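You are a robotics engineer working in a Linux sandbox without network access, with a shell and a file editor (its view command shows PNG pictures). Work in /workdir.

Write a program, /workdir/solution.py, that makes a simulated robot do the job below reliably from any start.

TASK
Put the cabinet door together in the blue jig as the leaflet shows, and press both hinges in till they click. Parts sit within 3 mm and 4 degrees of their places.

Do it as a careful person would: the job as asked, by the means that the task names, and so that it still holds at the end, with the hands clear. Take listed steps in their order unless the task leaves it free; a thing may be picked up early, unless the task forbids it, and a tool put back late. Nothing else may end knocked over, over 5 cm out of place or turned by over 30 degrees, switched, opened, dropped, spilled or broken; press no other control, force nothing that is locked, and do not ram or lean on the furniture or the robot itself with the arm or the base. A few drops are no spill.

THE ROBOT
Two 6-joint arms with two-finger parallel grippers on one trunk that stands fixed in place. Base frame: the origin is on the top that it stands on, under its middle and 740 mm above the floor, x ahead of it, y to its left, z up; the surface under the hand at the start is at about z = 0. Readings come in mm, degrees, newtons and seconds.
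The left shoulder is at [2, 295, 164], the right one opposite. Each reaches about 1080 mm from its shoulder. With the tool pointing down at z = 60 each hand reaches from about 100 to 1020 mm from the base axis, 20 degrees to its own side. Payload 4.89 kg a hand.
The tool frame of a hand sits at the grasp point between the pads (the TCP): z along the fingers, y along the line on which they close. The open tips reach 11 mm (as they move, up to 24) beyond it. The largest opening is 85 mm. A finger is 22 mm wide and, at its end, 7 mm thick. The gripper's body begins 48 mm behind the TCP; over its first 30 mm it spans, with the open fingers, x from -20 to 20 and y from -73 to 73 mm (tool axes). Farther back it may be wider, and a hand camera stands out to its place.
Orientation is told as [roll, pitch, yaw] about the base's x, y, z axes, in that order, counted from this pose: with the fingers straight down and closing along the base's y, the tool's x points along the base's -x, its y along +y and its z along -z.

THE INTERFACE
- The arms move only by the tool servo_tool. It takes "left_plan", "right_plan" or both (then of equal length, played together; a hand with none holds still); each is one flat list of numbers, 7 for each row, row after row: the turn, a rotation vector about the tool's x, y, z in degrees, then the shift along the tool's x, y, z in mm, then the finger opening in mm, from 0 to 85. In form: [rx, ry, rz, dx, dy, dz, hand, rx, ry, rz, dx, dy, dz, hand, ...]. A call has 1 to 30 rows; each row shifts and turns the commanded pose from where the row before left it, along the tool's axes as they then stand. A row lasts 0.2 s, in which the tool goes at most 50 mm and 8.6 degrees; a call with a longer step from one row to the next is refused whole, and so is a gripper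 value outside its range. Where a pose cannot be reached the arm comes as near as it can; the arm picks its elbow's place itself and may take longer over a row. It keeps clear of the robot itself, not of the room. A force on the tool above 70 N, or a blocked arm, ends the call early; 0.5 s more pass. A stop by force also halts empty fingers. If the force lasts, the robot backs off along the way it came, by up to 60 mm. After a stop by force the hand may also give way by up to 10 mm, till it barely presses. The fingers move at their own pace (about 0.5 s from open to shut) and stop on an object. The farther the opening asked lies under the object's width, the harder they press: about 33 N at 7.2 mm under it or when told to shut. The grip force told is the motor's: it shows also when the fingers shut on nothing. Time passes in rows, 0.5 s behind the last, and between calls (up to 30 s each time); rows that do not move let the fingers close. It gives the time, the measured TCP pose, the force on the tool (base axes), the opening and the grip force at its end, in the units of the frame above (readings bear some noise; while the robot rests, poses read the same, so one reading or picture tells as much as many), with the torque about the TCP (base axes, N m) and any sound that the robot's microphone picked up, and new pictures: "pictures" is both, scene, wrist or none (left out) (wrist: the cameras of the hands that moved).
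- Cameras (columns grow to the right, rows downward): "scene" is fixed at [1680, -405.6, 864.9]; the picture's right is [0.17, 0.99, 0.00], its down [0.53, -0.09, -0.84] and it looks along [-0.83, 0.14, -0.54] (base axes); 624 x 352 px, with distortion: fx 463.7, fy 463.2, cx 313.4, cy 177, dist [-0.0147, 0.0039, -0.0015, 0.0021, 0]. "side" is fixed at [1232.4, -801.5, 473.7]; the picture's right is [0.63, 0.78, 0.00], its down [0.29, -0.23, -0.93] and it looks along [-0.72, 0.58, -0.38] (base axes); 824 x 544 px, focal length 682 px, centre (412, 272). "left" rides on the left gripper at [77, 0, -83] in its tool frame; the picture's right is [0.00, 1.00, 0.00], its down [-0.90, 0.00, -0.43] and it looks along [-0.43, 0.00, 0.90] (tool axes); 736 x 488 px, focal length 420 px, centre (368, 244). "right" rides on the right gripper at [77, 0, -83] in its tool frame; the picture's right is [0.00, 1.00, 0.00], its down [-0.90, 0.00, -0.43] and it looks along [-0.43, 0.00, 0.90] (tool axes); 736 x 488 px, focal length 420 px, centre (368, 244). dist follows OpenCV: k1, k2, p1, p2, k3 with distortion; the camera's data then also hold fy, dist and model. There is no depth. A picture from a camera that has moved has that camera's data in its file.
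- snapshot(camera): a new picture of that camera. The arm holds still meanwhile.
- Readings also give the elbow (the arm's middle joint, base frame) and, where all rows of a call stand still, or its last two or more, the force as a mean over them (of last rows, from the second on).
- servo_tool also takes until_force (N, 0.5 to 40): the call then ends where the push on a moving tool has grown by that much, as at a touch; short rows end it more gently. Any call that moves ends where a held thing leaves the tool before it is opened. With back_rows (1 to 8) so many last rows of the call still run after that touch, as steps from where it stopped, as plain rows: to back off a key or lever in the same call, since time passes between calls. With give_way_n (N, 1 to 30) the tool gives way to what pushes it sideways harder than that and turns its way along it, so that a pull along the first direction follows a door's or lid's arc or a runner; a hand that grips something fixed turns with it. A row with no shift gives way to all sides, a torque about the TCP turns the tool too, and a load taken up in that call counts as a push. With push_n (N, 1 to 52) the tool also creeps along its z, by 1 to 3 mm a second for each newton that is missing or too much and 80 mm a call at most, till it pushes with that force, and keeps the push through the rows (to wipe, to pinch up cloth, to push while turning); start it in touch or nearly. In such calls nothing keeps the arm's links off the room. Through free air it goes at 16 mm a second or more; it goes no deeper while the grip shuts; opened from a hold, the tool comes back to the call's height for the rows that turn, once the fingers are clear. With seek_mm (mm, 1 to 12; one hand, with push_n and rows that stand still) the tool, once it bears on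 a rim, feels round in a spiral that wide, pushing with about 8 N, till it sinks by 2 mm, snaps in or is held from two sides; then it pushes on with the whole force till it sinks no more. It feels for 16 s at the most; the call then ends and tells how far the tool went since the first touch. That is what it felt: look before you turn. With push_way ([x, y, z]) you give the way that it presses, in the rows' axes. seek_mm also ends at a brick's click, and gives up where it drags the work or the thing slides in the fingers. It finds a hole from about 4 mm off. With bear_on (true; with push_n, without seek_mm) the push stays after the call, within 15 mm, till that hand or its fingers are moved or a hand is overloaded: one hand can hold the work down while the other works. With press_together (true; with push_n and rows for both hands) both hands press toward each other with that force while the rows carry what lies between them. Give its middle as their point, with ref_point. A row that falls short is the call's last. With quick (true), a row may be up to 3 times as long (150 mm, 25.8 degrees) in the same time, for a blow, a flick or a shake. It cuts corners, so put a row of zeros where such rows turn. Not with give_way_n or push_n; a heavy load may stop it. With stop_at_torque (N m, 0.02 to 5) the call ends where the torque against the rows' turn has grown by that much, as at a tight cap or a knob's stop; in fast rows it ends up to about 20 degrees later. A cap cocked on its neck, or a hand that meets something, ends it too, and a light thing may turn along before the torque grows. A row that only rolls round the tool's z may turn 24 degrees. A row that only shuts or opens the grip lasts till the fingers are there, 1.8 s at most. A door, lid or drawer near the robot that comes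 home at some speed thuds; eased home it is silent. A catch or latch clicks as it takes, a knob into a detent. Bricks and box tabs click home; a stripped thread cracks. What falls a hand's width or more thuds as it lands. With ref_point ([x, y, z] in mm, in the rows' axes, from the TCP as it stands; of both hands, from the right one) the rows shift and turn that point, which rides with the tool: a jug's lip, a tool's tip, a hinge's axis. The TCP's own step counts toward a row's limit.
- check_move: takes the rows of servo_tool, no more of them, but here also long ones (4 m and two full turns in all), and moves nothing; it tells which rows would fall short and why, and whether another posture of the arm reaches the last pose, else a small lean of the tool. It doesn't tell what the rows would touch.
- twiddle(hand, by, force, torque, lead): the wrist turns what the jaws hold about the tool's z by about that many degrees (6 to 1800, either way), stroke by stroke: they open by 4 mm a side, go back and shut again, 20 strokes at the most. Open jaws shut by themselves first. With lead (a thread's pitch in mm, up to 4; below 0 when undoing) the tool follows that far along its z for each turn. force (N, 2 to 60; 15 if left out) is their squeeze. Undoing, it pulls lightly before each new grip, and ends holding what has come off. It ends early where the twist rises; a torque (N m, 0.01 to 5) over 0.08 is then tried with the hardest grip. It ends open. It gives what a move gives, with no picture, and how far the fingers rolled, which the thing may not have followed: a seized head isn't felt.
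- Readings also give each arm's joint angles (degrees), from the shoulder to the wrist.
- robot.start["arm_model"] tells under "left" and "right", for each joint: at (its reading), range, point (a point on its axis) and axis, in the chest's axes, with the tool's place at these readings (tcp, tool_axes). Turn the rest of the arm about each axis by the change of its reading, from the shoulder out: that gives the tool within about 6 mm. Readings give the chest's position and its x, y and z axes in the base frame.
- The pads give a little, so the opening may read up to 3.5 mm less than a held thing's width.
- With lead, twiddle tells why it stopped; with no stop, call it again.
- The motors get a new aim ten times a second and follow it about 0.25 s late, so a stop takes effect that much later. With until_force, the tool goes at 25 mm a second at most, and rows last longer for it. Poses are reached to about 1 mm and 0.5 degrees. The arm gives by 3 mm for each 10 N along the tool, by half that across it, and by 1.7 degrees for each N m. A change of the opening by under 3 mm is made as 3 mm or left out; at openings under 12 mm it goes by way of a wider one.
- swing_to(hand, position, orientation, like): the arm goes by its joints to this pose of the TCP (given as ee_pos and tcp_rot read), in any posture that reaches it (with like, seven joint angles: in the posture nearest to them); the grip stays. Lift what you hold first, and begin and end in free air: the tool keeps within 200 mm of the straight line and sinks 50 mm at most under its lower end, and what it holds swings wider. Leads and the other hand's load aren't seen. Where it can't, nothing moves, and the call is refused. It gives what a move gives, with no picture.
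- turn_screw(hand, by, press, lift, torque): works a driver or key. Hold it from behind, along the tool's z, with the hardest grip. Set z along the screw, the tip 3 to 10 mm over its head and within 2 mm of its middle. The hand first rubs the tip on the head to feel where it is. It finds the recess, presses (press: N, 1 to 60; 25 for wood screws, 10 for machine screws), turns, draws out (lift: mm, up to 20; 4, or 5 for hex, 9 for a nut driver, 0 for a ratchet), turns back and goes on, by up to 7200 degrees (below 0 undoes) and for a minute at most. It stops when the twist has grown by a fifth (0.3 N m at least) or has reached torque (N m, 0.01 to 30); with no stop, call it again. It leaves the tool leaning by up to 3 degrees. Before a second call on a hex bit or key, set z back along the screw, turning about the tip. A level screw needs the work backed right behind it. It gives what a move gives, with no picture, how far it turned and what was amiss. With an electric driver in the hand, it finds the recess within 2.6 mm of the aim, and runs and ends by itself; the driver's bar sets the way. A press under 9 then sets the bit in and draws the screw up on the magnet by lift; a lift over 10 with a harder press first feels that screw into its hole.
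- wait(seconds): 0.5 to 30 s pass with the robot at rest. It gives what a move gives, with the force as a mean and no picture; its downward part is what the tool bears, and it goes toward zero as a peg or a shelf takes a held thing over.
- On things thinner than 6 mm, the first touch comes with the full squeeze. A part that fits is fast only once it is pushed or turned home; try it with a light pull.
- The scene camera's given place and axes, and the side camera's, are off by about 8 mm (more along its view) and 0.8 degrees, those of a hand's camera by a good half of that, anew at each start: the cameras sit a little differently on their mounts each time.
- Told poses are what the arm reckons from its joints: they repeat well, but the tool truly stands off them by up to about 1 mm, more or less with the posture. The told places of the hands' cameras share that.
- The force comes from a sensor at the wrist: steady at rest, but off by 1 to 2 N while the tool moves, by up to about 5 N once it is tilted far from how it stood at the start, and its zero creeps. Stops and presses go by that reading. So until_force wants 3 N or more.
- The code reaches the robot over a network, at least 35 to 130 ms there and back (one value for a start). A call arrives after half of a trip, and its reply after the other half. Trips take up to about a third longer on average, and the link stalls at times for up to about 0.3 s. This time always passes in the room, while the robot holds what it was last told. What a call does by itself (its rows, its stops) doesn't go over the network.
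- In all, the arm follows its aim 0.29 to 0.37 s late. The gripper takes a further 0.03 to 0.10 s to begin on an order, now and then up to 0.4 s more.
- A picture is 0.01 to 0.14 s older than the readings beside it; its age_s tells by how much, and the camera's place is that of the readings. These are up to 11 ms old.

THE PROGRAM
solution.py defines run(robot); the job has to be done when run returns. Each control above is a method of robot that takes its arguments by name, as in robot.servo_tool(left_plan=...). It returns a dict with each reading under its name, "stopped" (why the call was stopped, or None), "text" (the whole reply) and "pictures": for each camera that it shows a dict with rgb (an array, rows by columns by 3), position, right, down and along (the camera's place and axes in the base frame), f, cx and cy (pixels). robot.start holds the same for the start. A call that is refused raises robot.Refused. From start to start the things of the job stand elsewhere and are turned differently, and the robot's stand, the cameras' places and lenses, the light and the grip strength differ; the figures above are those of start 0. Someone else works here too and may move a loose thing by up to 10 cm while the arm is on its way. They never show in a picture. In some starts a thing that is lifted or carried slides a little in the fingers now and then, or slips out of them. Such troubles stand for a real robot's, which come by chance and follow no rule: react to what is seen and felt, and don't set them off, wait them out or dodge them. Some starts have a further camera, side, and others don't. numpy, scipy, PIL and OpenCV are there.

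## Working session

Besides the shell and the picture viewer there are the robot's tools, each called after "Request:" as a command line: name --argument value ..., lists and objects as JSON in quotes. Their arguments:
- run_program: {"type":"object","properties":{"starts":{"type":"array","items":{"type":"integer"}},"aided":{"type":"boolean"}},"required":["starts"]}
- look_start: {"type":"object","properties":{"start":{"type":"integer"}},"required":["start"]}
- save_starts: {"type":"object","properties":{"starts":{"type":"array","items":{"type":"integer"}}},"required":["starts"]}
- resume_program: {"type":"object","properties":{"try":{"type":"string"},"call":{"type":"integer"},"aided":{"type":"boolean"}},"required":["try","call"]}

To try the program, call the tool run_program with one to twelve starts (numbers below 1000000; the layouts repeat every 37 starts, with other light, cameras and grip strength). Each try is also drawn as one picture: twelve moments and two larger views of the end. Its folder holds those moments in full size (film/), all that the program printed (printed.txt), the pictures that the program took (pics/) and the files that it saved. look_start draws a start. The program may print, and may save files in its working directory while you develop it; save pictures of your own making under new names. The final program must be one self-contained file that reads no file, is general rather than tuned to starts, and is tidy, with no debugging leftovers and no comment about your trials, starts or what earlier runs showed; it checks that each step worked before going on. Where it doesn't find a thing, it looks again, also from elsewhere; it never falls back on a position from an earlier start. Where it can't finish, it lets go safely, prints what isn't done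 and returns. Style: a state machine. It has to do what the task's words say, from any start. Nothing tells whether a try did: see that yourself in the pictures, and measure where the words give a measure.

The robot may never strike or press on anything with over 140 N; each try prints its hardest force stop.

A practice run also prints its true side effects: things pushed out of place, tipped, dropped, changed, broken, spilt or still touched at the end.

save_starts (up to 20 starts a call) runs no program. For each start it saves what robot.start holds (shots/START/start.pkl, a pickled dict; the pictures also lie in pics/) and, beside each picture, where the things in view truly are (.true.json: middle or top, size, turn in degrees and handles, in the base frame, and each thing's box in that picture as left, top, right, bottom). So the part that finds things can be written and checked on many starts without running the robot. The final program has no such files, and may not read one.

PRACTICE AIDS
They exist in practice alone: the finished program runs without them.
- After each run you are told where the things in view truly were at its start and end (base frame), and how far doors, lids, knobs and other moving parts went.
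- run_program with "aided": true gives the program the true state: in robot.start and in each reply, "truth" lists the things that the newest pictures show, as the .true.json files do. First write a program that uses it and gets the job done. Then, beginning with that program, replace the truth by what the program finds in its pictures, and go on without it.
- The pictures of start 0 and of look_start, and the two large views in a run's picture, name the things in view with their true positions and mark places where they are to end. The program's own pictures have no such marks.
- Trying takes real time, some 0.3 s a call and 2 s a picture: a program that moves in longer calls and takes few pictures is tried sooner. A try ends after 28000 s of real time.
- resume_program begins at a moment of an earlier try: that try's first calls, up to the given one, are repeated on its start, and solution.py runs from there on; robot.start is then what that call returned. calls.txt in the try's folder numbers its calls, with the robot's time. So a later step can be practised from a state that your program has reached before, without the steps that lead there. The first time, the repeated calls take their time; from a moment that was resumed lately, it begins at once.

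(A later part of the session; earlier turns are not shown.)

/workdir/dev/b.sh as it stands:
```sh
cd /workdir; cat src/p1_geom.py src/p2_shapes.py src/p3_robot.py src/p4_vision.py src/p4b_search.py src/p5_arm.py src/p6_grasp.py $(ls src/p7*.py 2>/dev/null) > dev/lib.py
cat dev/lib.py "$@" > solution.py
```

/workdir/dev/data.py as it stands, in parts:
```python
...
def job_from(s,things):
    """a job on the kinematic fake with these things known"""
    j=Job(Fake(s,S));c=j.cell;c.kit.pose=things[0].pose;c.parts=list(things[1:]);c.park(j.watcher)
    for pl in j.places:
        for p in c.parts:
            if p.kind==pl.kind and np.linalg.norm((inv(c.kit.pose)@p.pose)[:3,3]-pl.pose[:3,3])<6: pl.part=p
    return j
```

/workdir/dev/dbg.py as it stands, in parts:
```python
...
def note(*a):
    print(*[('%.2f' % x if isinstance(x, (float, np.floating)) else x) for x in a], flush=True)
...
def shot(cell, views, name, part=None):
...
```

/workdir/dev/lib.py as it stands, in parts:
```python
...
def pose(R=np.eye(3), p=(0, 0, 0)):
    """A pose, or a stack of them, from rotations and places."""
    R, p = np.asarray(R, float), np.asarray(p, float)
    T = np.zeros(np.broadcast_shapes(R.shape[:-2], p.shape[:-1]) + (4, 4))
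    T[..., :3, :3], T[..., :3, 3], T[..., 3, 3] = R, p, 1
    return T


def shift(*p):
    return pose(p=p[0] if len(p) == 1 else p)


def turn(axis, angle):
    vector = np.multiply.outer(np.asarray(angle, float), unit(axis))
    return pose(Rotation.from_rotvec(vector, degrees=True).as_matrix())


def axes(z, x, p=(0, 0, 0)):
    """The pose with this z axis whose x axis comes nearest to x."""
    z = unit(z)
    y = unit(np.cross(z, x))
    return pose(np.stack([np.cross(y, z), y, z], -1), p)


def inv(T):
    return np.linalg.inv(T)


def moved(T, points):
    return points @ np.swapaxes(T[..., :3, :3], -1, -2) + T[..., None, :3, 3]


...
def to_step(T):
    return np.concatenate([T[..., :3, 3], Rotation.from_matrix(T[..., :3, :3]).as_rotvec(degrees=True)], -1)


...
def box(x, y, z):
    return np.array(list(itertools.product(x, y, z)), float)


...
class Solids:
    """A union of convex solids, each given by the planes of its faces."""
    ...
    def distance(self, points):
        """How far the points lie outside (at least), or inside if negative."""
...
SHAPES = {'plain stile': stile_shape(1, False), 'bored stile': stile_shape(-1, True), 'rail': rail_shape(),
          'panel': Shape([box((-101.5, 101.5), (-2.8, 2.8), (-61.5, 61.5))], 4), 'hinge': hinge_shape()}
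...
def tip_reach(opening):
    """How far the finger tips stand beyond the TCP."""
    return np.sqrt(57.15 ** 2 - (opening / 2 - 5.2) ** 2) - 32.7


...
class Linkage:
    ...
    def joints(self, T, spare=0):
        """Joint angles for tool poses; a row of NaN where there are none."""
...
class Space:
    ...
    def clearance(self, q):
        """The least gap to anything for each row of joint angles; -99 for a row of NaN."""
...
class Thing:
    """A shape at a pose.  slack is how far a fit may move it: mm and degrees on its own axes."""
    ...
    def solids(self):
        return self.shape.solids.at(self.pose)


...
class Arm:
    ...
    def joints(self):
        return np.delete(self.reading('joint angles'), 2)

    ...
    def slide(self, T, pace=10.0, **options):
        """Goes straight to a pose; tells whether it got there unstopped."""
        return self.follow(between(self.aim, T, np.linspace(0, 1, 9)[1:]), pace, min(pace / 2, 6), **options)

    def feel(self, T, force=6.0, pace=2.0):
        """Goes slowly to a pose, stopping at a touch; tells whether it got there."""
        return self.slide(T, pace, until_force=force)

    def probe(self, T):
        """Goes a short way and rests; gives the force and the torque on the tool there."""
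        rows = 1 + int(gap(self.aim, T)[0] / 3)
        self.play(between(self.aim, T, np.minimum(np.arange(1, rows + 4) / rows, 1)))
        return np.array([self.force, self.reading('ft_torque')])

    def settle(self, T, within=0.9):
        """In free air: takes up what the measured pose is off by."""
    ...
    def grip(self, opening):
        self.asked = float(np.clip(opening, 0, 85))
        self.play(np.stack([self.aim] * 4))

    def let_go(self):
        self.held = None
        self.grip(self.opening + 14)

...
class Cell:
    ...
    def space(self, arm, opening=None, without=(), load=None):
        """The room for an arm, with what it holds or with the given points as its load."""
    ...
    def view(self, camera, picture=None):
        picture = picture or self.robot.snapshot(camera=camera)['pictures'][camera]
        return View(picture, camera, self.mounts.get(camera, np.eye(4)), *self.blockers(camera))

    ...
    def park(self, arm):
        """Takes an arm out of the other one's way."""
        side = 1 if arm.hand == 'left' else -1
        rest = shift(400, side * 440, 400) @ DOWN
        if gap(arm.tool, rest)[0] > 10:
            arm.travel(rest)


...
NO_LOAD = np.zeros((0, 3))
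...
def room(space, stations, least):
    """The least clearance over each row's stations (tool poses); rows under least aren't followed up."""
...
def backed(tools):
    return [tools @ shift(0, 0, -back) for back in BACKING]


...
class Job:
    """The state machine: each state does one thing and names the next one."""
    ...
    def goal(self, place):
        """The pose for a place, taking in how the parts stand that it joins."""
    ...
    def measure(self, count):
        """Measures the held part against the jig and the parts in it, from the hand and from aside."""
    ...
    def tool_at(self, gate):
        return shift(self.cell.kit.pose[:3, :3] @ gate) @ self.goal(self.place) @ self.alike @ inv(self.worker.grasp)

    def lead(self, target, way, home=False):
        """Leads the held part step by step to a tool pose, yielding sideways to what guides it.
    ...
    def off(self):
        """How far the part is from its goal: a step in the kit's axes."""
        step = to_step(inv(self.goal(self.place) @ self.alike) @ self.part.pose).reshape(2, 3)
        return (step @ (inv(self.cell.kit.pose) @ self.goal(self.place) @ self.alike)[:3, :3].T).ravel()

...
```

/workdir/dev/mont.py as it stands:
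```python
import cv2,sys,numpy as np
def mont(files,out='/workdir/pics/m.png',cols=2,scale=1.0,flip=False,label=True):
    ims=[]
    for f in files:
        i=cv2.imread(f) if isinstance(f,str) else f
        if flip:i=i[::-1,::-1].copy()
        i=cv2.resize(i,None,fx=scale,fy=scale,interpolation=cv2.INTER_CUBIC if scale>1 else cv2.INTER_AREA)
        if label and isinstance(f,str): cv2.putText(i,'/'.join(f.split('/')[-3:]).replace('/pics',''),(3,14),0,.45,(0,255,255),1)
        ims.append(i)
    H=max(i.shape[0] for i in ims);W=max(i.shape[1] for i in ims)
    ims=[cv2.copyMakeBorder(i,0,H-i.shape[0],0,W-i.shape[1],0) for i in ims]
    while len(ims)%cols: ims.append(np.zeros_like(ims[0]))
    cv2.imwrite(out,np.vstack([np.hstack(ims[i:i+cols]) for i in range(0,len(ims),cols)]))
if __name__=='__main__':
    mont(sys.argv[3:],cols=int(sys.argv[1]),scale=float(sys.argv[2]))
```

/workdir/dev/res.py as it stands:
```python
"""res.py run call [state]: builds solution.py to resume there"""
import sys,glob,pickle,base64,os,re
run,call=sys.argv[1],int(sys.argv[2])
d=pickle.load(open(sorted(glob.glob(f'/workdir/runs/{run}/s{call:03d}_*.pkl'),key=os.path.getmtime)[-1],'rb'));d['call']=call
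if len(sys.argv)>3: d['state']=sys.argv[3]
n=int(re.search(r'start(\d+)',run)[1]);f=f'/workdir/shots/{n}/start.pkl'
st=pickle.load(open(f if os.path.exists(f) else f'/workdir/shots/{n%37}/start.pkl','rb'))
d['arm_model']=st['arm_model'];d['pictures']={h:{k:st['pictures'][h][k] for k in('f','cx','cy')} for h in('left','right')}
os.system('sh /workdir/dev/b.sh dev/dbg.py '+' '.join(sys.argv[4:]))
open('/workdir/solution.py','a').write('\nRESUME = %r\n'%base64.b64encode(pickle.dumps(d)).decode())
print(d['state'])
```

```bash
cd /workdir; cut -c1-130 runs/014_start1/printed.txt | head -100 | grep -v '^still' | sed 's/  */ /g'
```

```text
STATE choose 520.10 208
choose panel [0.] [ 0. 40. 133.]
STATE locate 520.10 208
 panel [294.8 39.6 74.2] x [-1. 0. -0.] up [-0. -0. 1.] sup 0.74 364 cover 0.97
STATE plan 536.40 215
plan line_up 4.57 29.60 [-0. 0. 24.4] [ 0. 0. -1.] [-1. 0. -0.] [ 0.1 39.63 133. -0. -0. -0.16]
STATE take 536.40 215
gripped 5.90 [-0.3 1.4 0.3] [-0.02 -0.1 -0.29 0.2 0.26 -0.12]
lifted 5.90 [ 0.4 -0.2 -1.4]
STATE carry 555.80 223
STATE line_up 570.20 227
measured [-2.15 -0.04 -7.72 -0.12 7.74 0.12] sup 0.89 214
gate 0 [ 0.18 -21.56 149.97 -0.17 -0.18 0.13]
lead [ 0.06 -19.33 147.94 0.03 0.52 0.16] [-0.42 -0.28 -0.1 ] [ 0.04 -0.06 0.03] 
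lead [ -0.22 -17.06 145.64 0.03 0.52 0.16] [-0.07 -0.07 0.5 ] [0.01 0.01 0.04] 
lead [ 0.35 -15.36 143.74 0.03 0.52 0.16] [-0.57 -0.42 -0.3 ] [ 0.07 -0.07 0.04] 
lead [ -0.36 -13.38 141.44 0.03 0.52 0.16] [-0.57 -0.14 -0.1 ] [ 0.01 -0.07 0.04] 
lead [ 0.35 -10.41 139.45 0.03 0.52 0.16] [-0.42 -0.42 0.2 ] [ 0.06 -0.05 0.03] 
lead [ 0.06 -8.57 137.65 0.03 0.52 0.16] [-0. 0. -0.2] [ 0.01 -0.01 0.02] 
lead [ -0.22 -6.17 135.25 0.03 0.52 0.16] [-0.35 0.07 0.2 ] [ 0.01 -0.05 0.03] 
lead [ 0.06 -4.47 133.55 0.03 0.52 0.16] [-0.35 0.35 0.1 ] [-0.04 -0.06 0.04] 
lead [ 0.06 -2.35 131.65 0.03 0.52 0.16] [-0.28 0.14 0. ] [-0.01 -0.04 0.03] 
lead [ 0.41 0.27 129.15 0.03 0.52 0.16] [-0.64 -0.07 0.4 ] [ 0.02 -0.08 0.01] 
measured [-0.11 0.32 0.06 -0.04 0. 0.29] sup 0.89 351
gate 1 [ -0.1 0.06 129.24 -0.11 -0.18 -0.08]
STATE insert 614.10 250
mouth [ -0.17 -0.07 125.44 -0.21 -0.18 -0.1 ]
lead [ -0.03 -0.07 122.94 -0.21 -0.18 -0.1 ] [-0.28 0.28 0.1 ] [-0.04 -0.04 0.02] 
lead [ -0.18 -0.2 119.54 -0.21 -0.18 -0.1 ] [-0.14 0.42 -0.1 ] [-0.07 0. 0.02] 
lead [ -0.04 -0.06 116.74 -0.21 -0.18 -0.1 ] [-0.07 0.21 -0.1 ] [-0.03 0.01 0.02] 
lead [ -0.25 -0.22 113.84 -0.11 -0.18 -0.08] [-0.14 0.42 -0.2 ] [-0.03 0. 0.02] 
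lead [ 0.1 -0. 110.94 -0.11 -0.18 -0.08] [0.07 0.78 0.2 ] [-0.11 0.02 0.01] 
lead [ -0.04 0. 107.74 -0.11 -0.18 -0.08] [ 0.28 0.57 -0.4 ] [-0.06 0.04 0.02] 
lead [ 0.3 -0.2 87.44 -0.11 -0.18 -0.08] [0.07 0.64 0.1 ] [-0.06 0.03 0.02] 
lead [-0.14 -0.19 68.14 -0.11 -0.18 -0.08] [0. 0.42 0.1 ] [-0.01 0.03 0.02] 
lead [-0.01 -0.04 48.34 -0.11 -0.18 -0.08] [ 0.5 0.49 -0.3 ] [-0.08 0.06 0.03] 
lead [ 0.26 -0.02 28.34 -0.11 -0.18 -0.08] [-0.21 0.21 -0.4 ] [-0.01 -0.02 0.02] 
lead [-0.81 0.48 12.54 -0.11 -0.18 -0.08] [ 0.49 0.21 -0.4 ] [-0.04 0.05 0.02] 
lead [-0.82 0.57 8.64 -0.21 -0.18 -0.1 ] [ 0.28 0.14 -0.3 ] [-0.04 0.04 0.04] 
lead [-0.75 0.22 5.84 -0.21 -0.18 -0.1 ] [-0. 0.28 -0.3 ] [-0.05 0.02 0.02] 
lead [-0.54 0.15 2.64 -0.21 -0.18 -0.1 ] [-0.28 0.28 0. ] [-0.07 -0.04 0.02] 
lead [-0.52 0.22 0.54 -0.21 -0.08 -0.1 ] [0.14 1.13 0.9 ] [-0.19 0.08 0. ] 
lead [-0.58 0.08 0.43 -0.21 0.02 -0.1 ] [0.78 1.48 5.6 ] [-0.13 0.08 0. ] 
measured [-0.01 0.01 -0.25 0.5 0.15 -0.19] sup 0.87 108
seated [-0.62 0.44 0.18 0.29 0.17 -0. ]
STATE release 654.80 272
released [-0.66 0.17 -0.01 0.14 0.09 -0.14] 0.88
STATE choose 669.00 278
choose bored stile [0.] [ 0. 40. 215.5]
STATE locate 669.00 278
 bored stile [ -0.7 -124.8 41.2] x [ 1. -0. 0.] up [ 0. -0. 1.] sup 0.94 695 cover 0.98
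STATE plan 681.60 283
plan line_up 4.92 43.00 [-0. 0. 12.29] [ 0. 0. -1.] [-1. 0. -0.] [ 0. 40.2 215.5 -0. -0. -0.09]
STATE take 681.60 283
gripped 18.70 [ 0.6 -0.4 1. ] [-0.29 0.25 0.3 0.2 -0.04 -0.19]
lifted 18.70 [ 0.6 0.3 -1.6]
STATE carry 703.00 291
STATE line_up 706.30 292
measured [ 0.46 0.59 0.28 -0.61 0.01 0.12] sup 0.94 362
gate 0 [ -0.15 -25.94 36.55 0.03 -0.31 0.22]
lead [ 0.06 -24.31 34.15 0.03 -0.31 0.22] [-0.07 -0.21 0.1 ] [ 0.04 -0.02 -0.01] 
lead [ -0.29 -21.7 32.05 0.03 -0.31 0.22] [-0.07 -0.35 0.7 ] [ 0.03 -0. -0.01] 
lead [ 0.47 -19.21 30.25 -0.27 0.09 0.22] [ 0.14 -0. 0.9 ] [-0.03 0. 0.01] 
lead [ -0.02 -17.02 28.15 -0.27 0.09 0.22] [ 0.07 -0.64 0.9 ] [ 0.07 -0.01 -0. ] 
lead [ -0.44 -15.04 26.55 -0.27 0.09 0.22] [ 0.64 -0.5 0.8 ] [0.06 0.07 0.01] 
lead [ 0.19 -12.28 24.25 -0.27 0.09 0.22] [ 0.57 -0.71 0.1 ] [0.08 0.06 0.01] 
lead [ -0.23 -10.02 21.05 -0.27 0.09 0.22] [ 0.5 -0.35 0.7 ] [0.03 0.06 0.02] 
lead [-0.52 -7.61 19.16 -0.27 0.09 0.22] [ 0.42 -0.57 0.8 ] [ 0.06 0.05 -0.01] 
lead [ 0.05 -4.92 16.86 -0.27 0.09 0.22] [-0.07 -0.21 0.4 ] [ 0.01 -0.01 0.01] 
lead [ 0.12 -3.44 15.26 -0.27 0.09 0.22] [ 0. -0.43 1.3 ] [ 0.05 -0.01 -0. ] 
lead [-0.16 -0.89 12.96 -0.27 0.09 0.22] [ 0. -0.42 0.5 ] [ 0.08 -0.01 0.01] 
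measured [ 0.12 -0.28 -0.59 0.31 -0.05 -0.04] sup 0.94 820
gate 1 [-0.61 -0.36 12.97 0.03 0.04 -0.09]
STATE insert 758.00 318
mouth [-0.68 0.28 10.57 0.03 0.04 0.01]
lead [-0.47 0.35 7.57 0.03 0.04 -0.09] [-0.28 0.14 0.3 ] [ 0.09 -0.08 -0.02] 
lead [-0.48 0.07 4.17 0.03 0.04 -0.19] [0. 0.28 0.3 ] [ 0.1 -0.01 -0.03] 
lead [-0.76 -0.07 1.47 0.03 0.04 -0.19] [-0.21 1.06 0.7 ] [ 0.03 -0.06 -0.05] 
lead [-0.32 0.34 -0.23 -0.07 -0.06 -0.09] [ 1.28 -1.13 4.9 ] [0.06 0.04 0.08] 
measured [0.28 0.31 0.66 0.04 0.01 0.21] sup 0.91 454
seated [-0.04 0.23 0.43 -0.03 -0.06 0.23]
STATE release 774.30 329
released [ 0.09 0.2 0.53 0.08 -0.07 0.27] 0.93
STATE choose 788.40 335
choose hinge [ 4.77 -2.99 -3.67 4.81] [ 85. 30.5 221.5]
STATE locate 788.40 335
 hinge [ 313.1 -179.9 14.8] x [0.14 0.97 0.2 ] up [0.2 0.03 0.98] sup 0.85 575 cover 0.93
STATE plan 798.50 339
plan line_up 2.58 39.80 [27.31 0. 29.06] [-0.26 0. -0.97] [ 0.97 0. -0.26] [ 85.09 31.34 222.13 69.31 -69.39 69.3 ]
STATE take 798.50 339
gripped 16.00 [0.5 0.4 0.8] [-0.21 -0.75 -0.73 -0.02 0. 0.06]
lifted 16.00 [ 0. 0.3 -0.2]
STATE carry 815.00 347
STATE line_up 819.40 348
```

View /workdir/runs/014_start1/film.png

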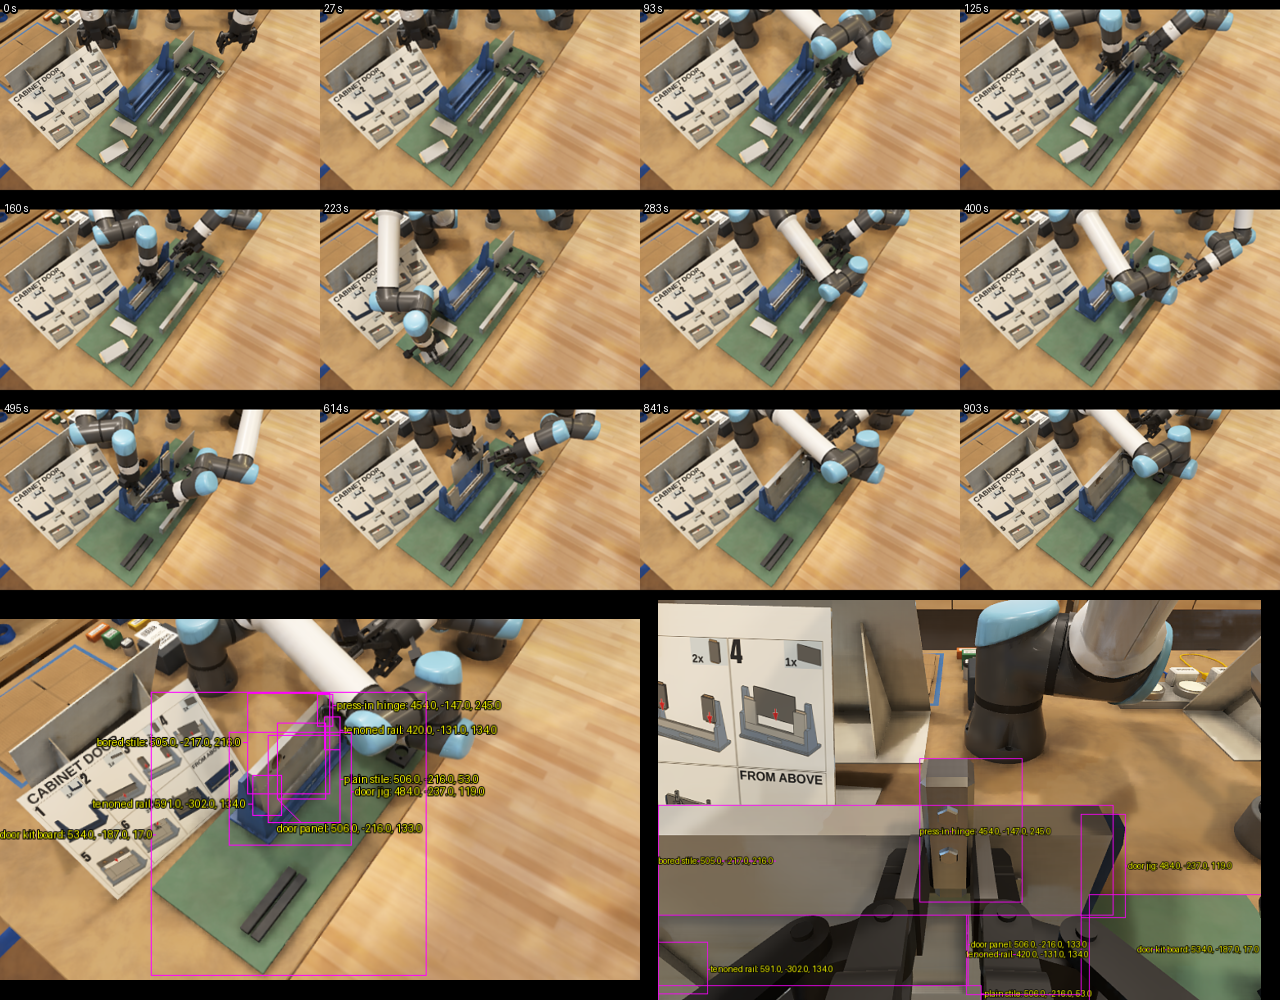

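```bash
cd /workdir; cat > dev/x1.py <<'E'

def insert(self):
    cell, arm, place = self.cell, self.worker, self.place
    R = cell.kit.pose[:3, :3]
    arm.feel(self.tool_at(-place.way * (place.mouth + 1.5)))
    arm.settle(self.tool_at(-place.way * (place.mouth + 1.5)), 0.4)
    rest = arm.probe(arm.aim)
    self.lead(self.tool_at(np.zeros(3)), R @ place.way, True)
    for i in range(9):
        f, t = arm.probe(shift(R @ place.way * 1.2) @ arm.aim) - rest
        note('push', self.off(), f @ R, t @ R, arm.opening, [l for l in cell.readings['text'].split('\n') if 'sound' in l or 'click' in l], [k for k in cell.readings if 'sound' in k])
    self.measure(1)
    note('seated', self.off())
    return None
Job.insert = insert
E
python dev/res.py 014_start1 373 insert dev/x1.py
```

```text
insert
```

Request:
resume_program --try "014_start1" --call 373

```text
start 1: the program ran to its end; ended at 912 s after 25 calls; force stops 0; side effects: door hinge2 is still touched; picture: runs/015_start1/film.png
truly, at the start (base frame, mm): plain stile middle [575.0, -146.0, 41.0], turned 135.0 degrees; tenoned rail middle [781.0, -418.0, 22.0], turned 23.0 degrees; tenoned rail middle [670.0, -366.0, 22.0], turned 139.0 degrees; door panel middle [297.0, -7.0, 74.0], turned 135.0 degrees; bored stile middle [622.0, -99.0, 41.0], turned -45.0 degrees; press-in hinge middle [404.0, 7.0, 29.0], turned 120.0 degrees; press-in hinge middle [421.0, 148.0, 22.0], turned -53.0 degrees; door leaflet middle [514.0, -565.0, 133.0], turned 129.0 degrees; door jig middle [484.0, -237.0, 119.0], turned 135.0 degrees; door kit board middle [534.0, -187.0, 17.0], turned 135.0 degrees
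truly, at the end (base frame, mm): plain stile middle [505.0, -217.0, 53.0], turned 135.0 degrees; tenoned rail middle [421.0, -129.0, 134.0], turned -45.0 degrees; tenoned rail middle [593.0, -300.0, 134.0], turned 135.0 degrees; door panel middle [507.0, -215.0, 133.0], turned -45.0 degrees; bored stile middle [505.0, -217.0, 217.0], turned -45.0 degrees; press-in hinge middle [403.0, 6.0, 29.0], turned 120.0 degrees; press-in hinge middle [449.0, -153.0, 248.0], turned -45.0 degrees; door jig middle [483.0, -238.0, 119.0], turned 135.0 degrees; door kit board middle [534.0, -188.0, 17.0], turned 135.0 degrees
STATE insert 873.40 373
lead [ -0.58 -10.26   1.01  -0.22   0.09  -0.05] [-0.07 -0.92 -0.2 ] [-0.04 -0.04 -0.06] 
lead [-0.03 -7.43  0.71 -0.22  0.14 -0.06] [-0.78 -0.49 -0.8 ] [-0.07 -0.03 -0.1 ] 
lead [-0.58 -4.32  0.31 -0.22  0.09 -0.05] [ 0.42 -0.57  0.4 ] [-0.07 -0.03 -0.01] 
lead [-0.5  -1.75  0.96 -0.32  0.09 -0.05] [ 0.14 -2.12 -0.8 ] [-0.11 -0.02 -0.02] 
lead [-0.51 -1.5   1.1  -0.82  0.14  0.04] [ -0.15 -10.61   0.59] [-0.32 -0.04 -0.04] 
lead [-0.57 -1.45  1.06 -0.72  0.09 -0.05] [ 0.35 -7.99 -0.4 ] [-0.27 -0.04 -0.05] 
lead [-0.65 -1.36  1.2  -0.82  0.14  0.04] [ -0.01 -10.75  -0.01] [-0.33 -0.05 -0.05] 
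push [-0.4  -0.39  1.15 -0.72  0.17 -0.06] [ -0.71 -13.01   3.49] [-0.28 -0.02 -0.07] 16.00 [] []
push [-0.39  0.74  1.36 -0.72  0.17 -0.06] [ -0.64 -13.08   3.79] [-0.27 -0.03 -0.05] 16.00 [] []
push [-0.16  1.78  1.81 -0.62  0.17  0.04] [ -0.64 -13.37   4.89] [-0.24 -0.01 -0.04] 16.00 [] []
push [-0.16  2.67  2.26 -0.52  0.17  0.04] [ -0.64 -14.78   7.39] [-0.19 -0.01  0.01] 16.00 [] []
push [-0.24  3.95  2.66 -0.52  0.14 -0.06] [  0.71 -15.84   8.29] [-0.17 -0.03 -0.06] 16.00 [] []
push [-0.31  5.15  2.96 -0.52  0.14 -0.06] [  0.42 -15.7    8.59] [-0.17 -0.04 -0.08] 16.00 [] []
push [-0.1   6.02  3.17 -0.32  0.14 -0.06] [  0.57 -15.85  10.89] [-0.08 -0.04 -0.06] 16.00 [] []
push [-0.3   7.42  3.72 -0.22  0.11 -0.05] [  0.92 -16.06  12.99] [-0.05 -0.05 -0.04] 16.00 [] []
push [-0.29  8.62  4.32 -0.22  0.14  0.04] [  0.14 -17.12  14.99] [ 0.01 -0.06 -0.08] 16.00 [] []
measured [-0.85 -0.18  6.47  0.33 12.3   0.01] sup 0.79 240
seated [ -0.24   2.4    3.12 -12.54   0.46   0.72]
```

```bash
cd /workdir; ls runs/015_start1/ runs/015_start1/film | head -40; python dev/mont.py 1 1.2 runs/015_start1/d01_measure.jpg runs/014_start1/$(ls runs/014_start1 | grep 'measure.jpg' | tail -1)
```

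```text
runs/015_start1/:
calls.txt
d01_measure.jpg
d01_measure.pkl
film
film.png
pics
printed.txt
s373_insert.pkl
solution.py

runs/015_start1/film:
00_518s.png
01_550s.png
02_581s.png
03_614s.png
04_647s.png
05_682s.png
06_718s.png
07_756s.png
08_799s.png
09_841s.png
10_886s.png
11_912s.png
```

View /workdir/pics/m.png

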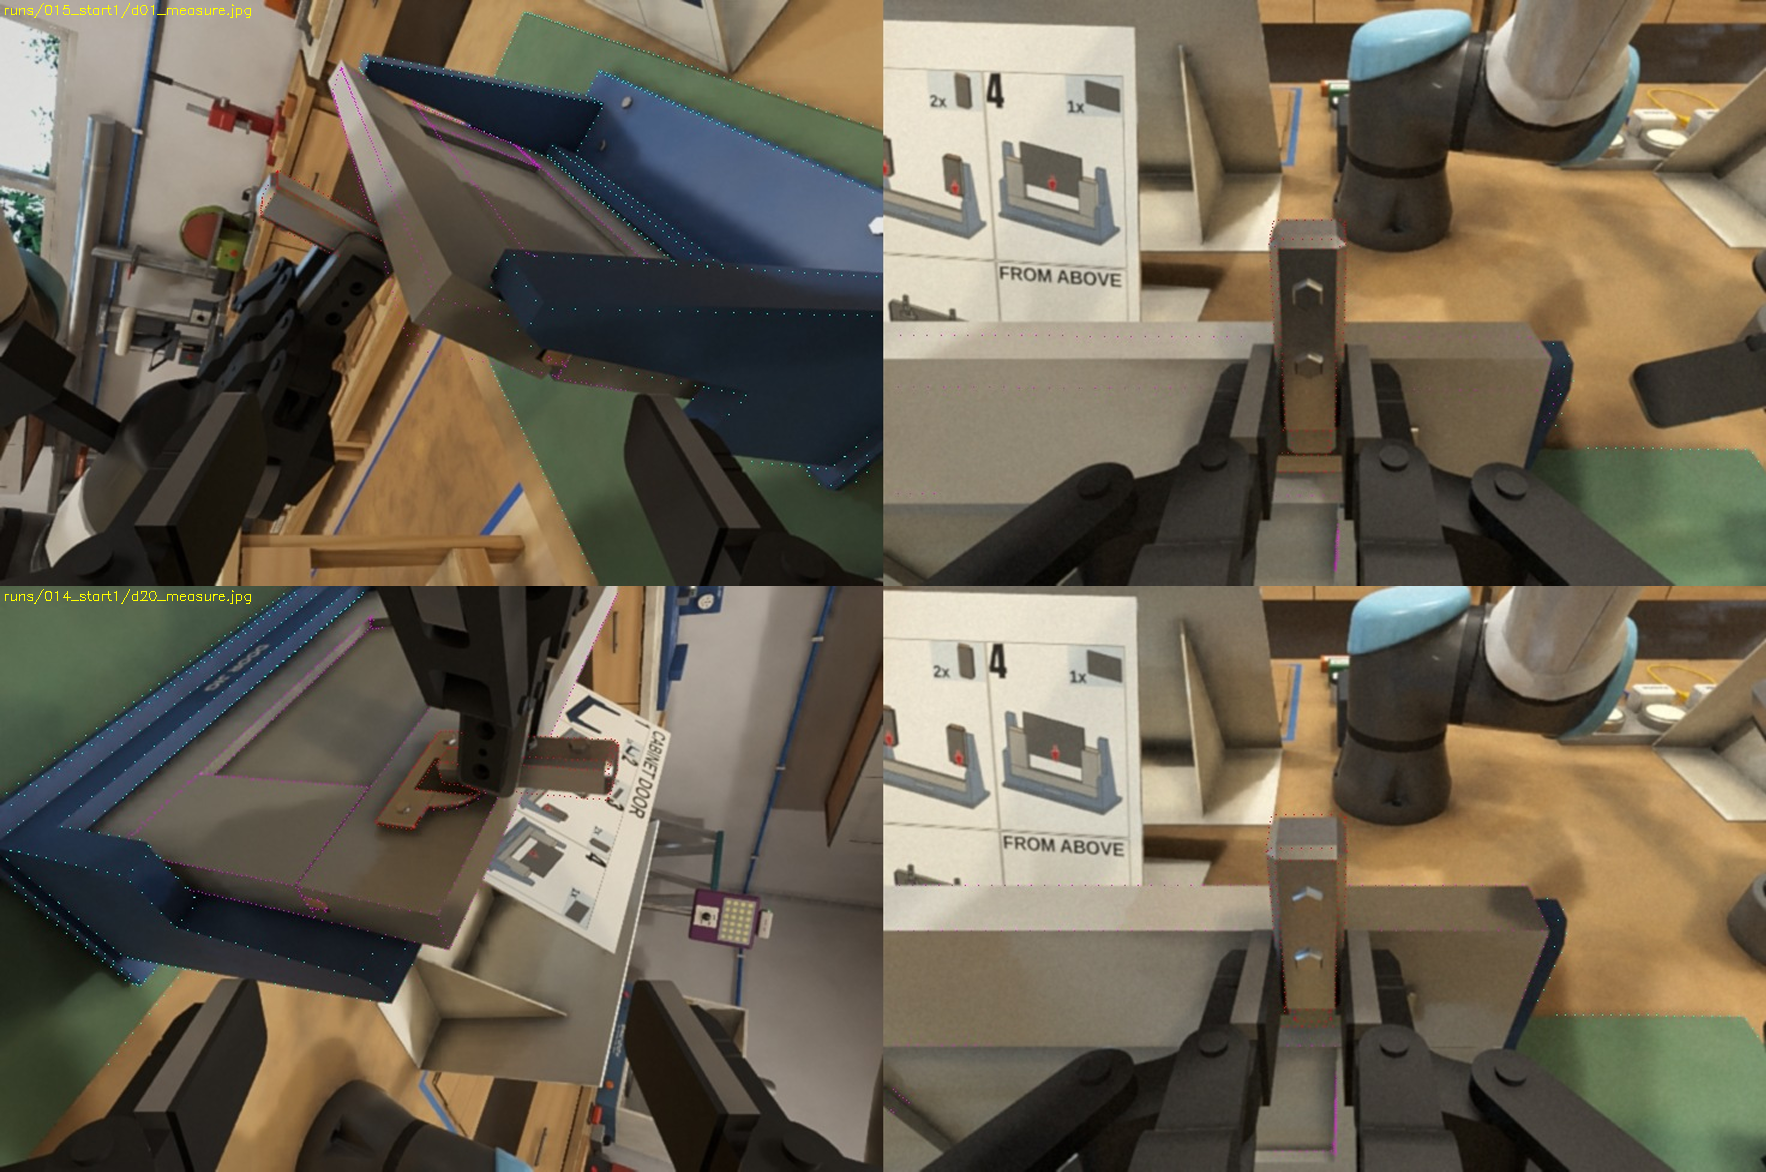

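```bash
cd /workdir; cat > dev/x1.py <<'E'

def insert(self):
    cell, arm, place = self.cell, self.worker, self.place
    R = cell.kit.pose[:3, :3]
    arm.feel(self.tool_at(-place.way * (place.mouth + 1.5)))
    arm.settle(self.tool_at(-place.way * (place.mouth + 1.5)), 0.4)
    self.lead(self.tool_at(-place.way * 1.5), R @ place.way)
    arm.let_go()
    arm.grip(26)
    G = self.goal(place)
    T = G @ shift(-6, 0, 1.2) @ axes(-Z, X) @ shift(0, 0, -tip_reach(26))
    arm.slide(arm.aim @ shift(0, 0, -14), 4)
    arm.slide(T @ shift(0, 0, -14), 4)
    v = cell.view('right')
    arm.slide(T @ shift(0, 0, -5), 4)
    rest = arm.probe(arm.aim)
    for i in range(16):
        f, t = arm.probe(shift(R @ place.way * 1.0) @ arm.aim) - rest
        note('push', to_step(inv(T) @ arm.tool)[:3], f @ R, t @ R, arm.opening, [l for l in cell.readings['text'].split('\n') if 'sound' in l or 'click' in l], [k for k in cell.readings if 'sound' in k])
        if -f @ R @ Y > 36: break
    v2 = cell.view('right'); v3 = cell.view('left')
    arm.slide(T @ shift(0, 0, -30), 4)
    shot(cell, [v, v2, v3], 'press')
    return None
Job.insert = insert
E
python dev/res.py 014_start1 373 insert dev/x1.py
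```

```text
insert
```

Request:
resume_program --try "014_start1" --call 373

```text
start 1: the program ran to its end; ended at 923 s after 34 calls; force stops 0; side effects: none; picture: runs/016_start1/film.png
truly, at the start (base frame, mm): plain stile middle [575.0, -146.0, 41.0], turned 135.0 degrees; tenoned rail middle [781.0, -418.0, 22.0], turned 23.0 degrees; tenoned rail middle [670.0, -366.0, 22.0], turned 139.0 degrees; door panel middle [297.0, -7.0, 74.0], turned 135.0 degrees; bored stile middle [622.0, -99.0, 41.0], turned -45.0 degrees; press-in hinge middle [404.0, 7.0, 29.0], turned 120.0 degrees; press-in hinge middle [421.0, 148.0, 22.0], turned -53.0 degrees; door leaflet middle [514.0, -565.0, 133.0], turned 129.0 degrees; door jig middle [484.0, -237.0, 119.0], turned 135.0 degrees; door kit board middle [534.0, -187.0, 17.0], turned 135.0 degrees
truly, at the end (base frame, mm): plain stile middle [505.0, -217.0, 53.0], turned 135.0 degrees; tenoned rail middle [419.0, -131.0, 134.0], turned -45.0 degrees; tenoned rail middle [591.0, -302.0, 134.0], turned 135.0 degrees; door panel middle [505.0, -217.0, 132.0], turned -45.0 degrees; bored stile middle [505.0, -216.0, 215.0], turned -45.0 degrees; press-in hinge middle [403.0, 6.0, 29.0], turned 120.0 degrees; press-in hinge middle [455.0, -146.0, 244.0], turned -45.0 degrees; door jig middle [483.0, -238.0, 119.0], turned 135.0 degrees; door kit board middle [534.0, -187.0, 17.0], turned 135.0 degrees
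STATE insert 873.40 373
lead [ -0.24 -10.26   0.41  -0.22   0.09  -0.15] [-0.28  0.71 -0.5 ] [ 0.04 -0.01 -0.03] 
lead [-0.31 -6.44  0.11 -0.22  0.11 -0.05] [-0.21  0.21 -0.1 ] [ 0.01 -0.01 -0.03] 
lead [-0.52 -3.97  0.01 -0.22  0.11 -0.05] [-0.71 -0.28 -0.1 ] [ 0.01 -0.04 -0.1 ] 
lead [-0.01 -1.77 -0.09 -0.22  0.09 -0.05] [-1.2  -1.48 -0.2 ] [-0.04 -0.08 -0.14] 
push [12.51 -0.81 -6.76] [ 0.28 -0.28  0.3 ] [-0.04  0.01  0.04] 26.10 [] []
push [12.71 -0.46 -5.  ] [ 0.64 -0.5   0.1 ] [-0.01  0.01  0.1 ] 26.10 [] []
push [12.61 -0.32 -3.87] [ 0.85 -0.14  0.5 ] [-0.08  0.01  0.11] 26.10 [] []
push [12.31 -0.81 -3.09] [ 0.92 -0.07  0.2 ] [-0.04  0.02  0.11] 26.10 [] []
push [12.31 -0.46 -2.03] [ 0.42 -1.13  0.5 ] [-0.06  0.02  0.08] 26.10 [] []
push [12.41 -0.46 -1.74] [ 0.14 -3.82  0.8 ] [0.04 0.02 0.11] 26.10 [] []
push [12.71 -0.53 -1.39] [ 1.2  -6.58  1.7 ] [ 0.05 -0.01  0.09] 26.10 [] []
push [12.91 -0.67 -1.25] [ 1.06 -6.15  1.9 ] [ 0.03 -0.01  0.08] 26.10 [] []
push [13.01 -0.53 -0.83] [  0.7  -11.6    4.49] [ 0.14 -0.03  0.09] 26.50 [] []
push [13.11 -0.24 -0.83] [  0.63 -12.24   4.99] [ 0.13 -0.01  0.11] 26.50 [] []
push [13.31 -0.59 -0.47] [  0.92 -14.64   5.49] [ 0.09 -0.02  0.02] 26.90 [] []
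push [13.21 -0.31  0.09] [  0.42 -17.26   7.09] [ 0.16 -0.02  0.14] 26.90 [] []
push [13.61 -0.24  1.58] [  0.14 -17.54   7.19] [ 0.18 -0.01  0.15] 26.90 [] []
push [13.91 -0.52  2.29] [  0.7  -17.68   7.89] [ 0.22 -0.01  0.11] 26.90 [] []
push [14.01 -0.73  3.06] [  1.13 -17.68   8.19] [ 0.22 -0.01  0.14] 26.90 [] []
push [13.91 -0.24  3.7 ] [  0.71 -18.11   9.69] [0.27 0.01 0.21] 26.90 [] []
```

```bash
cd /workdir; python - <<'E'
s=open('dev/x1.py').read()
s=s.replace("    G = self.goal(place)\n","    G = self.goal(place)\n    note('robot gap', cell.space(arm).clearance(arm.joints))\n    cell.park(self.watcher)\n")
s=s.replace("    v = cell.view('right')\n","    note(arm.stopped, to_step(inv(T) @ arm.tool), cell.space(arm).clearance(arm.linkage.joints(T @ shift(0, 0, -14))), arm.joints)\n    v = cell.view('right')\n")
s=s.replace("range(16)","range(18)")
open('dev/x1.py','w').write(s)
E
python dev/res.py 014_start1 373 insert dev/x1.py
```

```text
insert
```

Request:
resume_program --try "014_start1" --call 373

```text
start 1: the program ran to its end; ended at 933 s after 38 calls; force stops 0; side effects: none; picture: runs/017_start1/film.png
truly, at the start (base frame, mm): plain stile middle [575.0, -146.0, 41.0], turned 135.0 degrees; tenoned rail middle [781.0, -418.0, 22.0], turned 23.0 degrees; tenoned rail middle [670.0, -366.0, 22.0], turned 139.0 degrees; door panel middle [297.0, -7.0, 74.0], turned 135.0 degrees; bored stile middle [622.0, -99.0, 41.0], turned -45.0 degrees; press-in hinge middle [404.0, 7.0, 29.0], turned 120.0 degrees; press-in hinge middle [421.0, 148.0, 22.0], turned -53.0 degrees; door leaflet middle [514.0, -565.0, 133.0], turned 129.0 degrees; door jig middle [484.0, -237.0, 119.0], turned 135.0 degrees; door kit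 board middle [534.0, -187.0, 17.0], turned 135.0 degrees
truly, at the end (base frame, mm): plain stile middle [504.0, -217.0, 53.0], turned 135.0 degrees; tenoned rail middle [418.0, -132.0, 134.0], turned -45.0 degrees; tenoned rail middle [590.0, -302.0, 134.0], turned 136.0 degrees; door panel middle [504.0, -218.0, 132.0], turned -45.0 degrees; bored stile middle [504.0, -218.0, 215.0], turned -45.0 degrees; press-in hinge middle [403.0, 6.0, 29.0], turned 120.0 degrees; press-in hinge middle [453.0, -149.0, 244.0], turned -45.0 degrees; door jig middle [483.0, -238.0, 119.0], turned 135.0 degrees; door kit board middle [534.0, -188.0, 17.0], turned 135.0 degrees
STATE insert 873.40 373
lead [ -0.31 -10.14   0.26  -0.12   0.09  -0.15] [-0.14  0.42  0.3 ] [-0.06 -0.03 -0.05] 
lead [-0.59 -6.72  0.41 -0.22  0.11 -0.05] [ 0.42 -0.   -0.2 ] [-0.05 -0.02  0.02] 
lead [-0.58 -4.32  0.31 -0.22  0.09 -0.05] [-0.21  0.21  0.2 ] [-0.06 -0.05 -0.09] 
lead [-0.21 -1.91  0.21 -0.22  0.11  0.05] [-0.   -1.84  0.1 ] [-0.09 -0.01  0.04] 
robot gap [4.05]
None [  0.81  -0.07 -14.05   0.06   0.07   0.06] [7.65] [ 28.4  57.5  43.8  11.2 106.8  -0.1]
push [ 0.91 -0.49 -4.29] [ 0.42  0.14 -0.1 ] [ 0.03 -0.01  0.04] 26.10 [] []
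push [ 0.71 -0.13 -2.8 ] [ 0.14 -0.14  0.1 ] [-0.02 -0.01  0.03] 26.10 [] []
push [ 0.81 -0.84 -1.95] [ 0.21 -0.07 -0.  ] [0.01 0.01 0.03] 26.10 [] []
push [ 0.71 -0.27 -1.81] [-0.28 -1.41 -0.2 ] [ 0.06 -0.    0.06] 26.10 [] []
push [ 0.71 -0.2  -1.6 ] [-0.5  -4.45  0.4 ] [ 0.04 -0.    0.08] 26.10 [] []
push [ 0.71 -0.34 -1.46] [ 0.28 -7.21  0.7 ] [0.02 0.01 0.02] 26.10 [] []
push [ 0.61 -0.27 -1.25] [  0.21 -11.53   0.79] [ 0.08 -0.01  0.05] 26.50 [] []
push [ 0.61 -0.63 -1.32] [  0.84 -14.43   1.09] [ 0.08 -0.    0.04] 26.50 [] []
push [ 0.61 -0.27 -0.96] [  0.35 -16.05   1.69] [ 0.07 -0.    0.08] 26.90 [] []
push [ 0.91 -0.13  0.31] [  0.7  -16.41   2.69] [0.08 0.02 0.08] 26.90 [] []
push [ 1.31 -0.34  1.37] [  0.7  -16.27   2.79] [0.09 0.02 0.12] 26.90 [] []
push [1.51 0.08 2.22] [  0.28 -17.4    5.09] [0.12 0.04 0.14] 26.90 [] []
push [1.81 0.02 3.14] [  0.49 -18.04   6.39] [0.13 0.04 0.11] 26.90 [] []
push [ 1.91 -0.2   3.77] [  0.63 -17.75   6.59] [0.11 0.03 0.14] 26.90 [] []
push [ 2.21 -0.12  4.55] [  0.35 -17.89   6.29] [0.16 0.03 0.11] 26.90 [] []
push [3.01 0.37 5.61] [ -0.78 -18.74   7.19] [0.15 0.01 0.11] 26.90 [] []
push [3.11 0.02 6.53] [ -0.43 -19.38   8.09] [0.19 0.01 0.05] 26.90 [] []
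push [1.61 0.3  8.51] [  0.49 -17.19   4.99] [-0.11  0.12  0.02] 21.80 [] []
```

```bash
cd /workdir; python - <<'E'
import cv2,numpy as np,glob
f=sorted(glob.glob('runs/017_start1/film/*'));print(f[-3:])
im=cv2.imread('runs/017_start1/d01_press.jpg')
cv2.imwrite('pics/m.png',np.vstack([im[:,:1472],np.hstack([im[:,1472:],cv2.resize(cv2.imread(f[-1]),(736,488))])]))
E
```

```text
['runs/017_start1/film/09_933s.png', 'runs/017_start1/film/10_933s.png', 'runs/017_start1/film/11_933s.png']
```

View /workdir/pics/m.png

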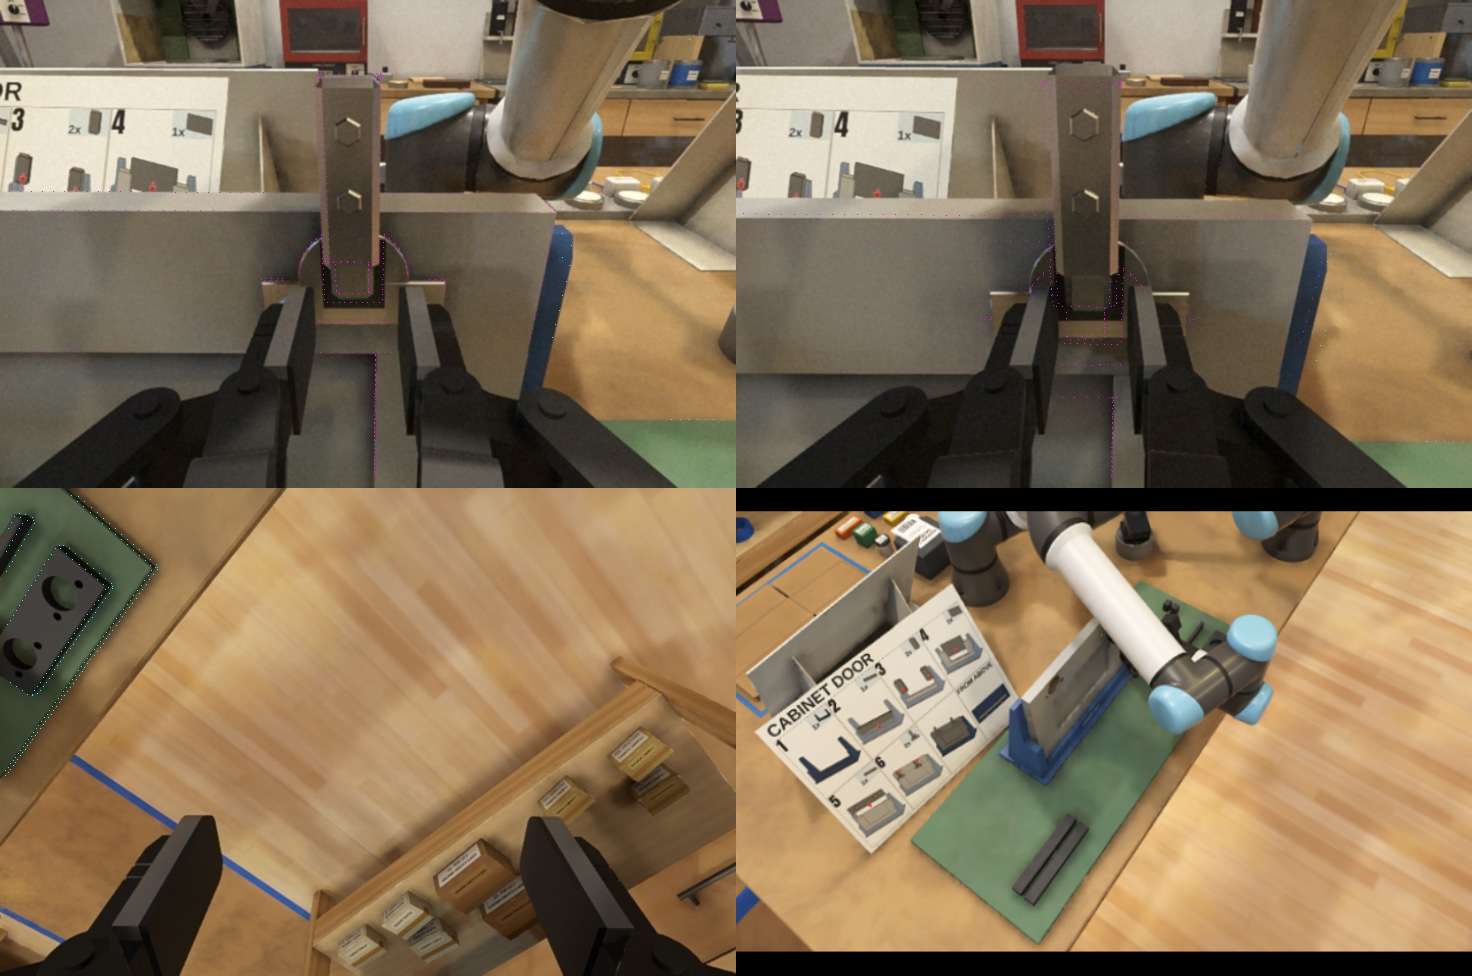

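```bash
cd /workdir/dev; cat > p2.py <<'E'
from data import *
d=pickle.load(open('/workdir/runs/014_start1/s373_insert.pkl','rb'))
T=[Thing('kit',d['kit'])]+[Thing(*p) for p in d['parts']];j=job_from(1,T);c=j.cell;arm=j.worker
for pl,i in zip(j.places,d['fitted']): pl.part=None if i is None else c.parts[i]
h=c.parts[d['part']];G=j.goal(j.hinges[1]);h.pose=G@shift(0,0,1.8)
flange=Solids(SHAPES['hinge'].solids.faces[1:3])
for a in (0,15,25,30,35,40,45,-25,-35):
    res=[]
    tips=box(np.arange(-20,4,1.),np.arange(0,24,1.)*(1 if a>=0 else -1),(-8.5,))
    z=np.array([-np.cos(np.radians(a)),-np.sin(np.radians(a)),0])
    tools=axes(z,np.cross(Z,z),tips)@shift(0,0,-tip_reach(21))
    for name,tl in (('cam+',tools),('cam-',tools@turn(Z,180))):
        g1=room(c.space(arm,26,load=NO_LOAD),[G@tl],-5);g2=room(c.space(arm,34,load=NO_LOAD),backed(G@tl),-5)
        pad=box(np.linspace(-11,11,23),(0,),tip_reach(21)-np.linspace(0,36,37));P=moved(tl,pad);P[...,2]=.6
        on=flange.distance(P)<0;dist=np.where(on,np.linalg.norm(P[...,:2]-[-5,0],axis=2),99).min(1)
        ok=(np.minimum(g1,g2)>1.2)
        if ok.any():
            i=np.flatnonzero(ok)[dist[ok].argmin()];print(a,name,tips[i],'lever %.1f'%dist[i],g1[i].round(1),g2[i].round(1),on[i].sum())
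        else: print(a,name,'none',np.minimum(g1,g2).max())
E
python p2.py; python - <<'E'
import pickle
print([pickle.load(open(f'/workdir/shots/{i}/start.pkl','rb')).keys() for i in (0,)])
E
```

```text
0 cam+ none -4.4000244140625
0 cam- none -4.4000244140625
15 cam+ [-8.  17.  -8.5] lever 6.4 1.4 1.6 283
15 cam- [-8.  17.  -8.5] lever 6.4 1.4 1.6 283
25 cam+ [-18.   10.   -8.5] lever 3.6 1.4 1.3 513
25 cam- [-18.   10.   -8.5] lever 3.6 1.4 1.3 513
30 cam+ [-13.   12.   -8.5] lever 3.4 1.4 1.5 421
30 cam- [-13.   12.   -8.5] lever 3.4 1.4 1.5 421
35 cam+ [-11.   14.   -8.5] lever 5.0 1.2 1.6 345
35 cam- [-5.  14.  -8.5] lever 8.0 1.2 1.2 244
40 cam+ [-7.  14.  -8.5] lever 7.5 1.4 2.3 278
40 cam- none -3.1146240234375
45 cam+ [-3.  13.  -8.5] lever 10.6 1.4 2.0 228
45 cam- none -15.778793334960938
-25 cam+ [-18.  -10.   -8.5] lever 3.6 1.4 1.3 513
-25 cam- [-18.  -10.   -8.5] lever 3.6 1.4 1.3 513
-35 cam+ [-11.  -14.   -8.5] lever 5.0 1.2 1.6 345
-35 cam- [-11.  -14.   -8.5] lever 5.0 1.2 1.6 345
[dict_keys(['stopped', 'text', 'time_s', 'left_ee_pos', 'left_tcp_rot', 'left_ft_force', 'left_ft_torque', 'left_opening', 'left_gripper_force', 'left_joint angles', 'left_elbow', 'right_ee_pos', 'right_tcp_rot', 'right_ft_force', 'right_ft_torque', 'right_opening', 'right_gripper_force', 'right_joint angles', 'right_elbow', 'chest position', 'chest axes', 'pictures', 'arm_model'])]
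```

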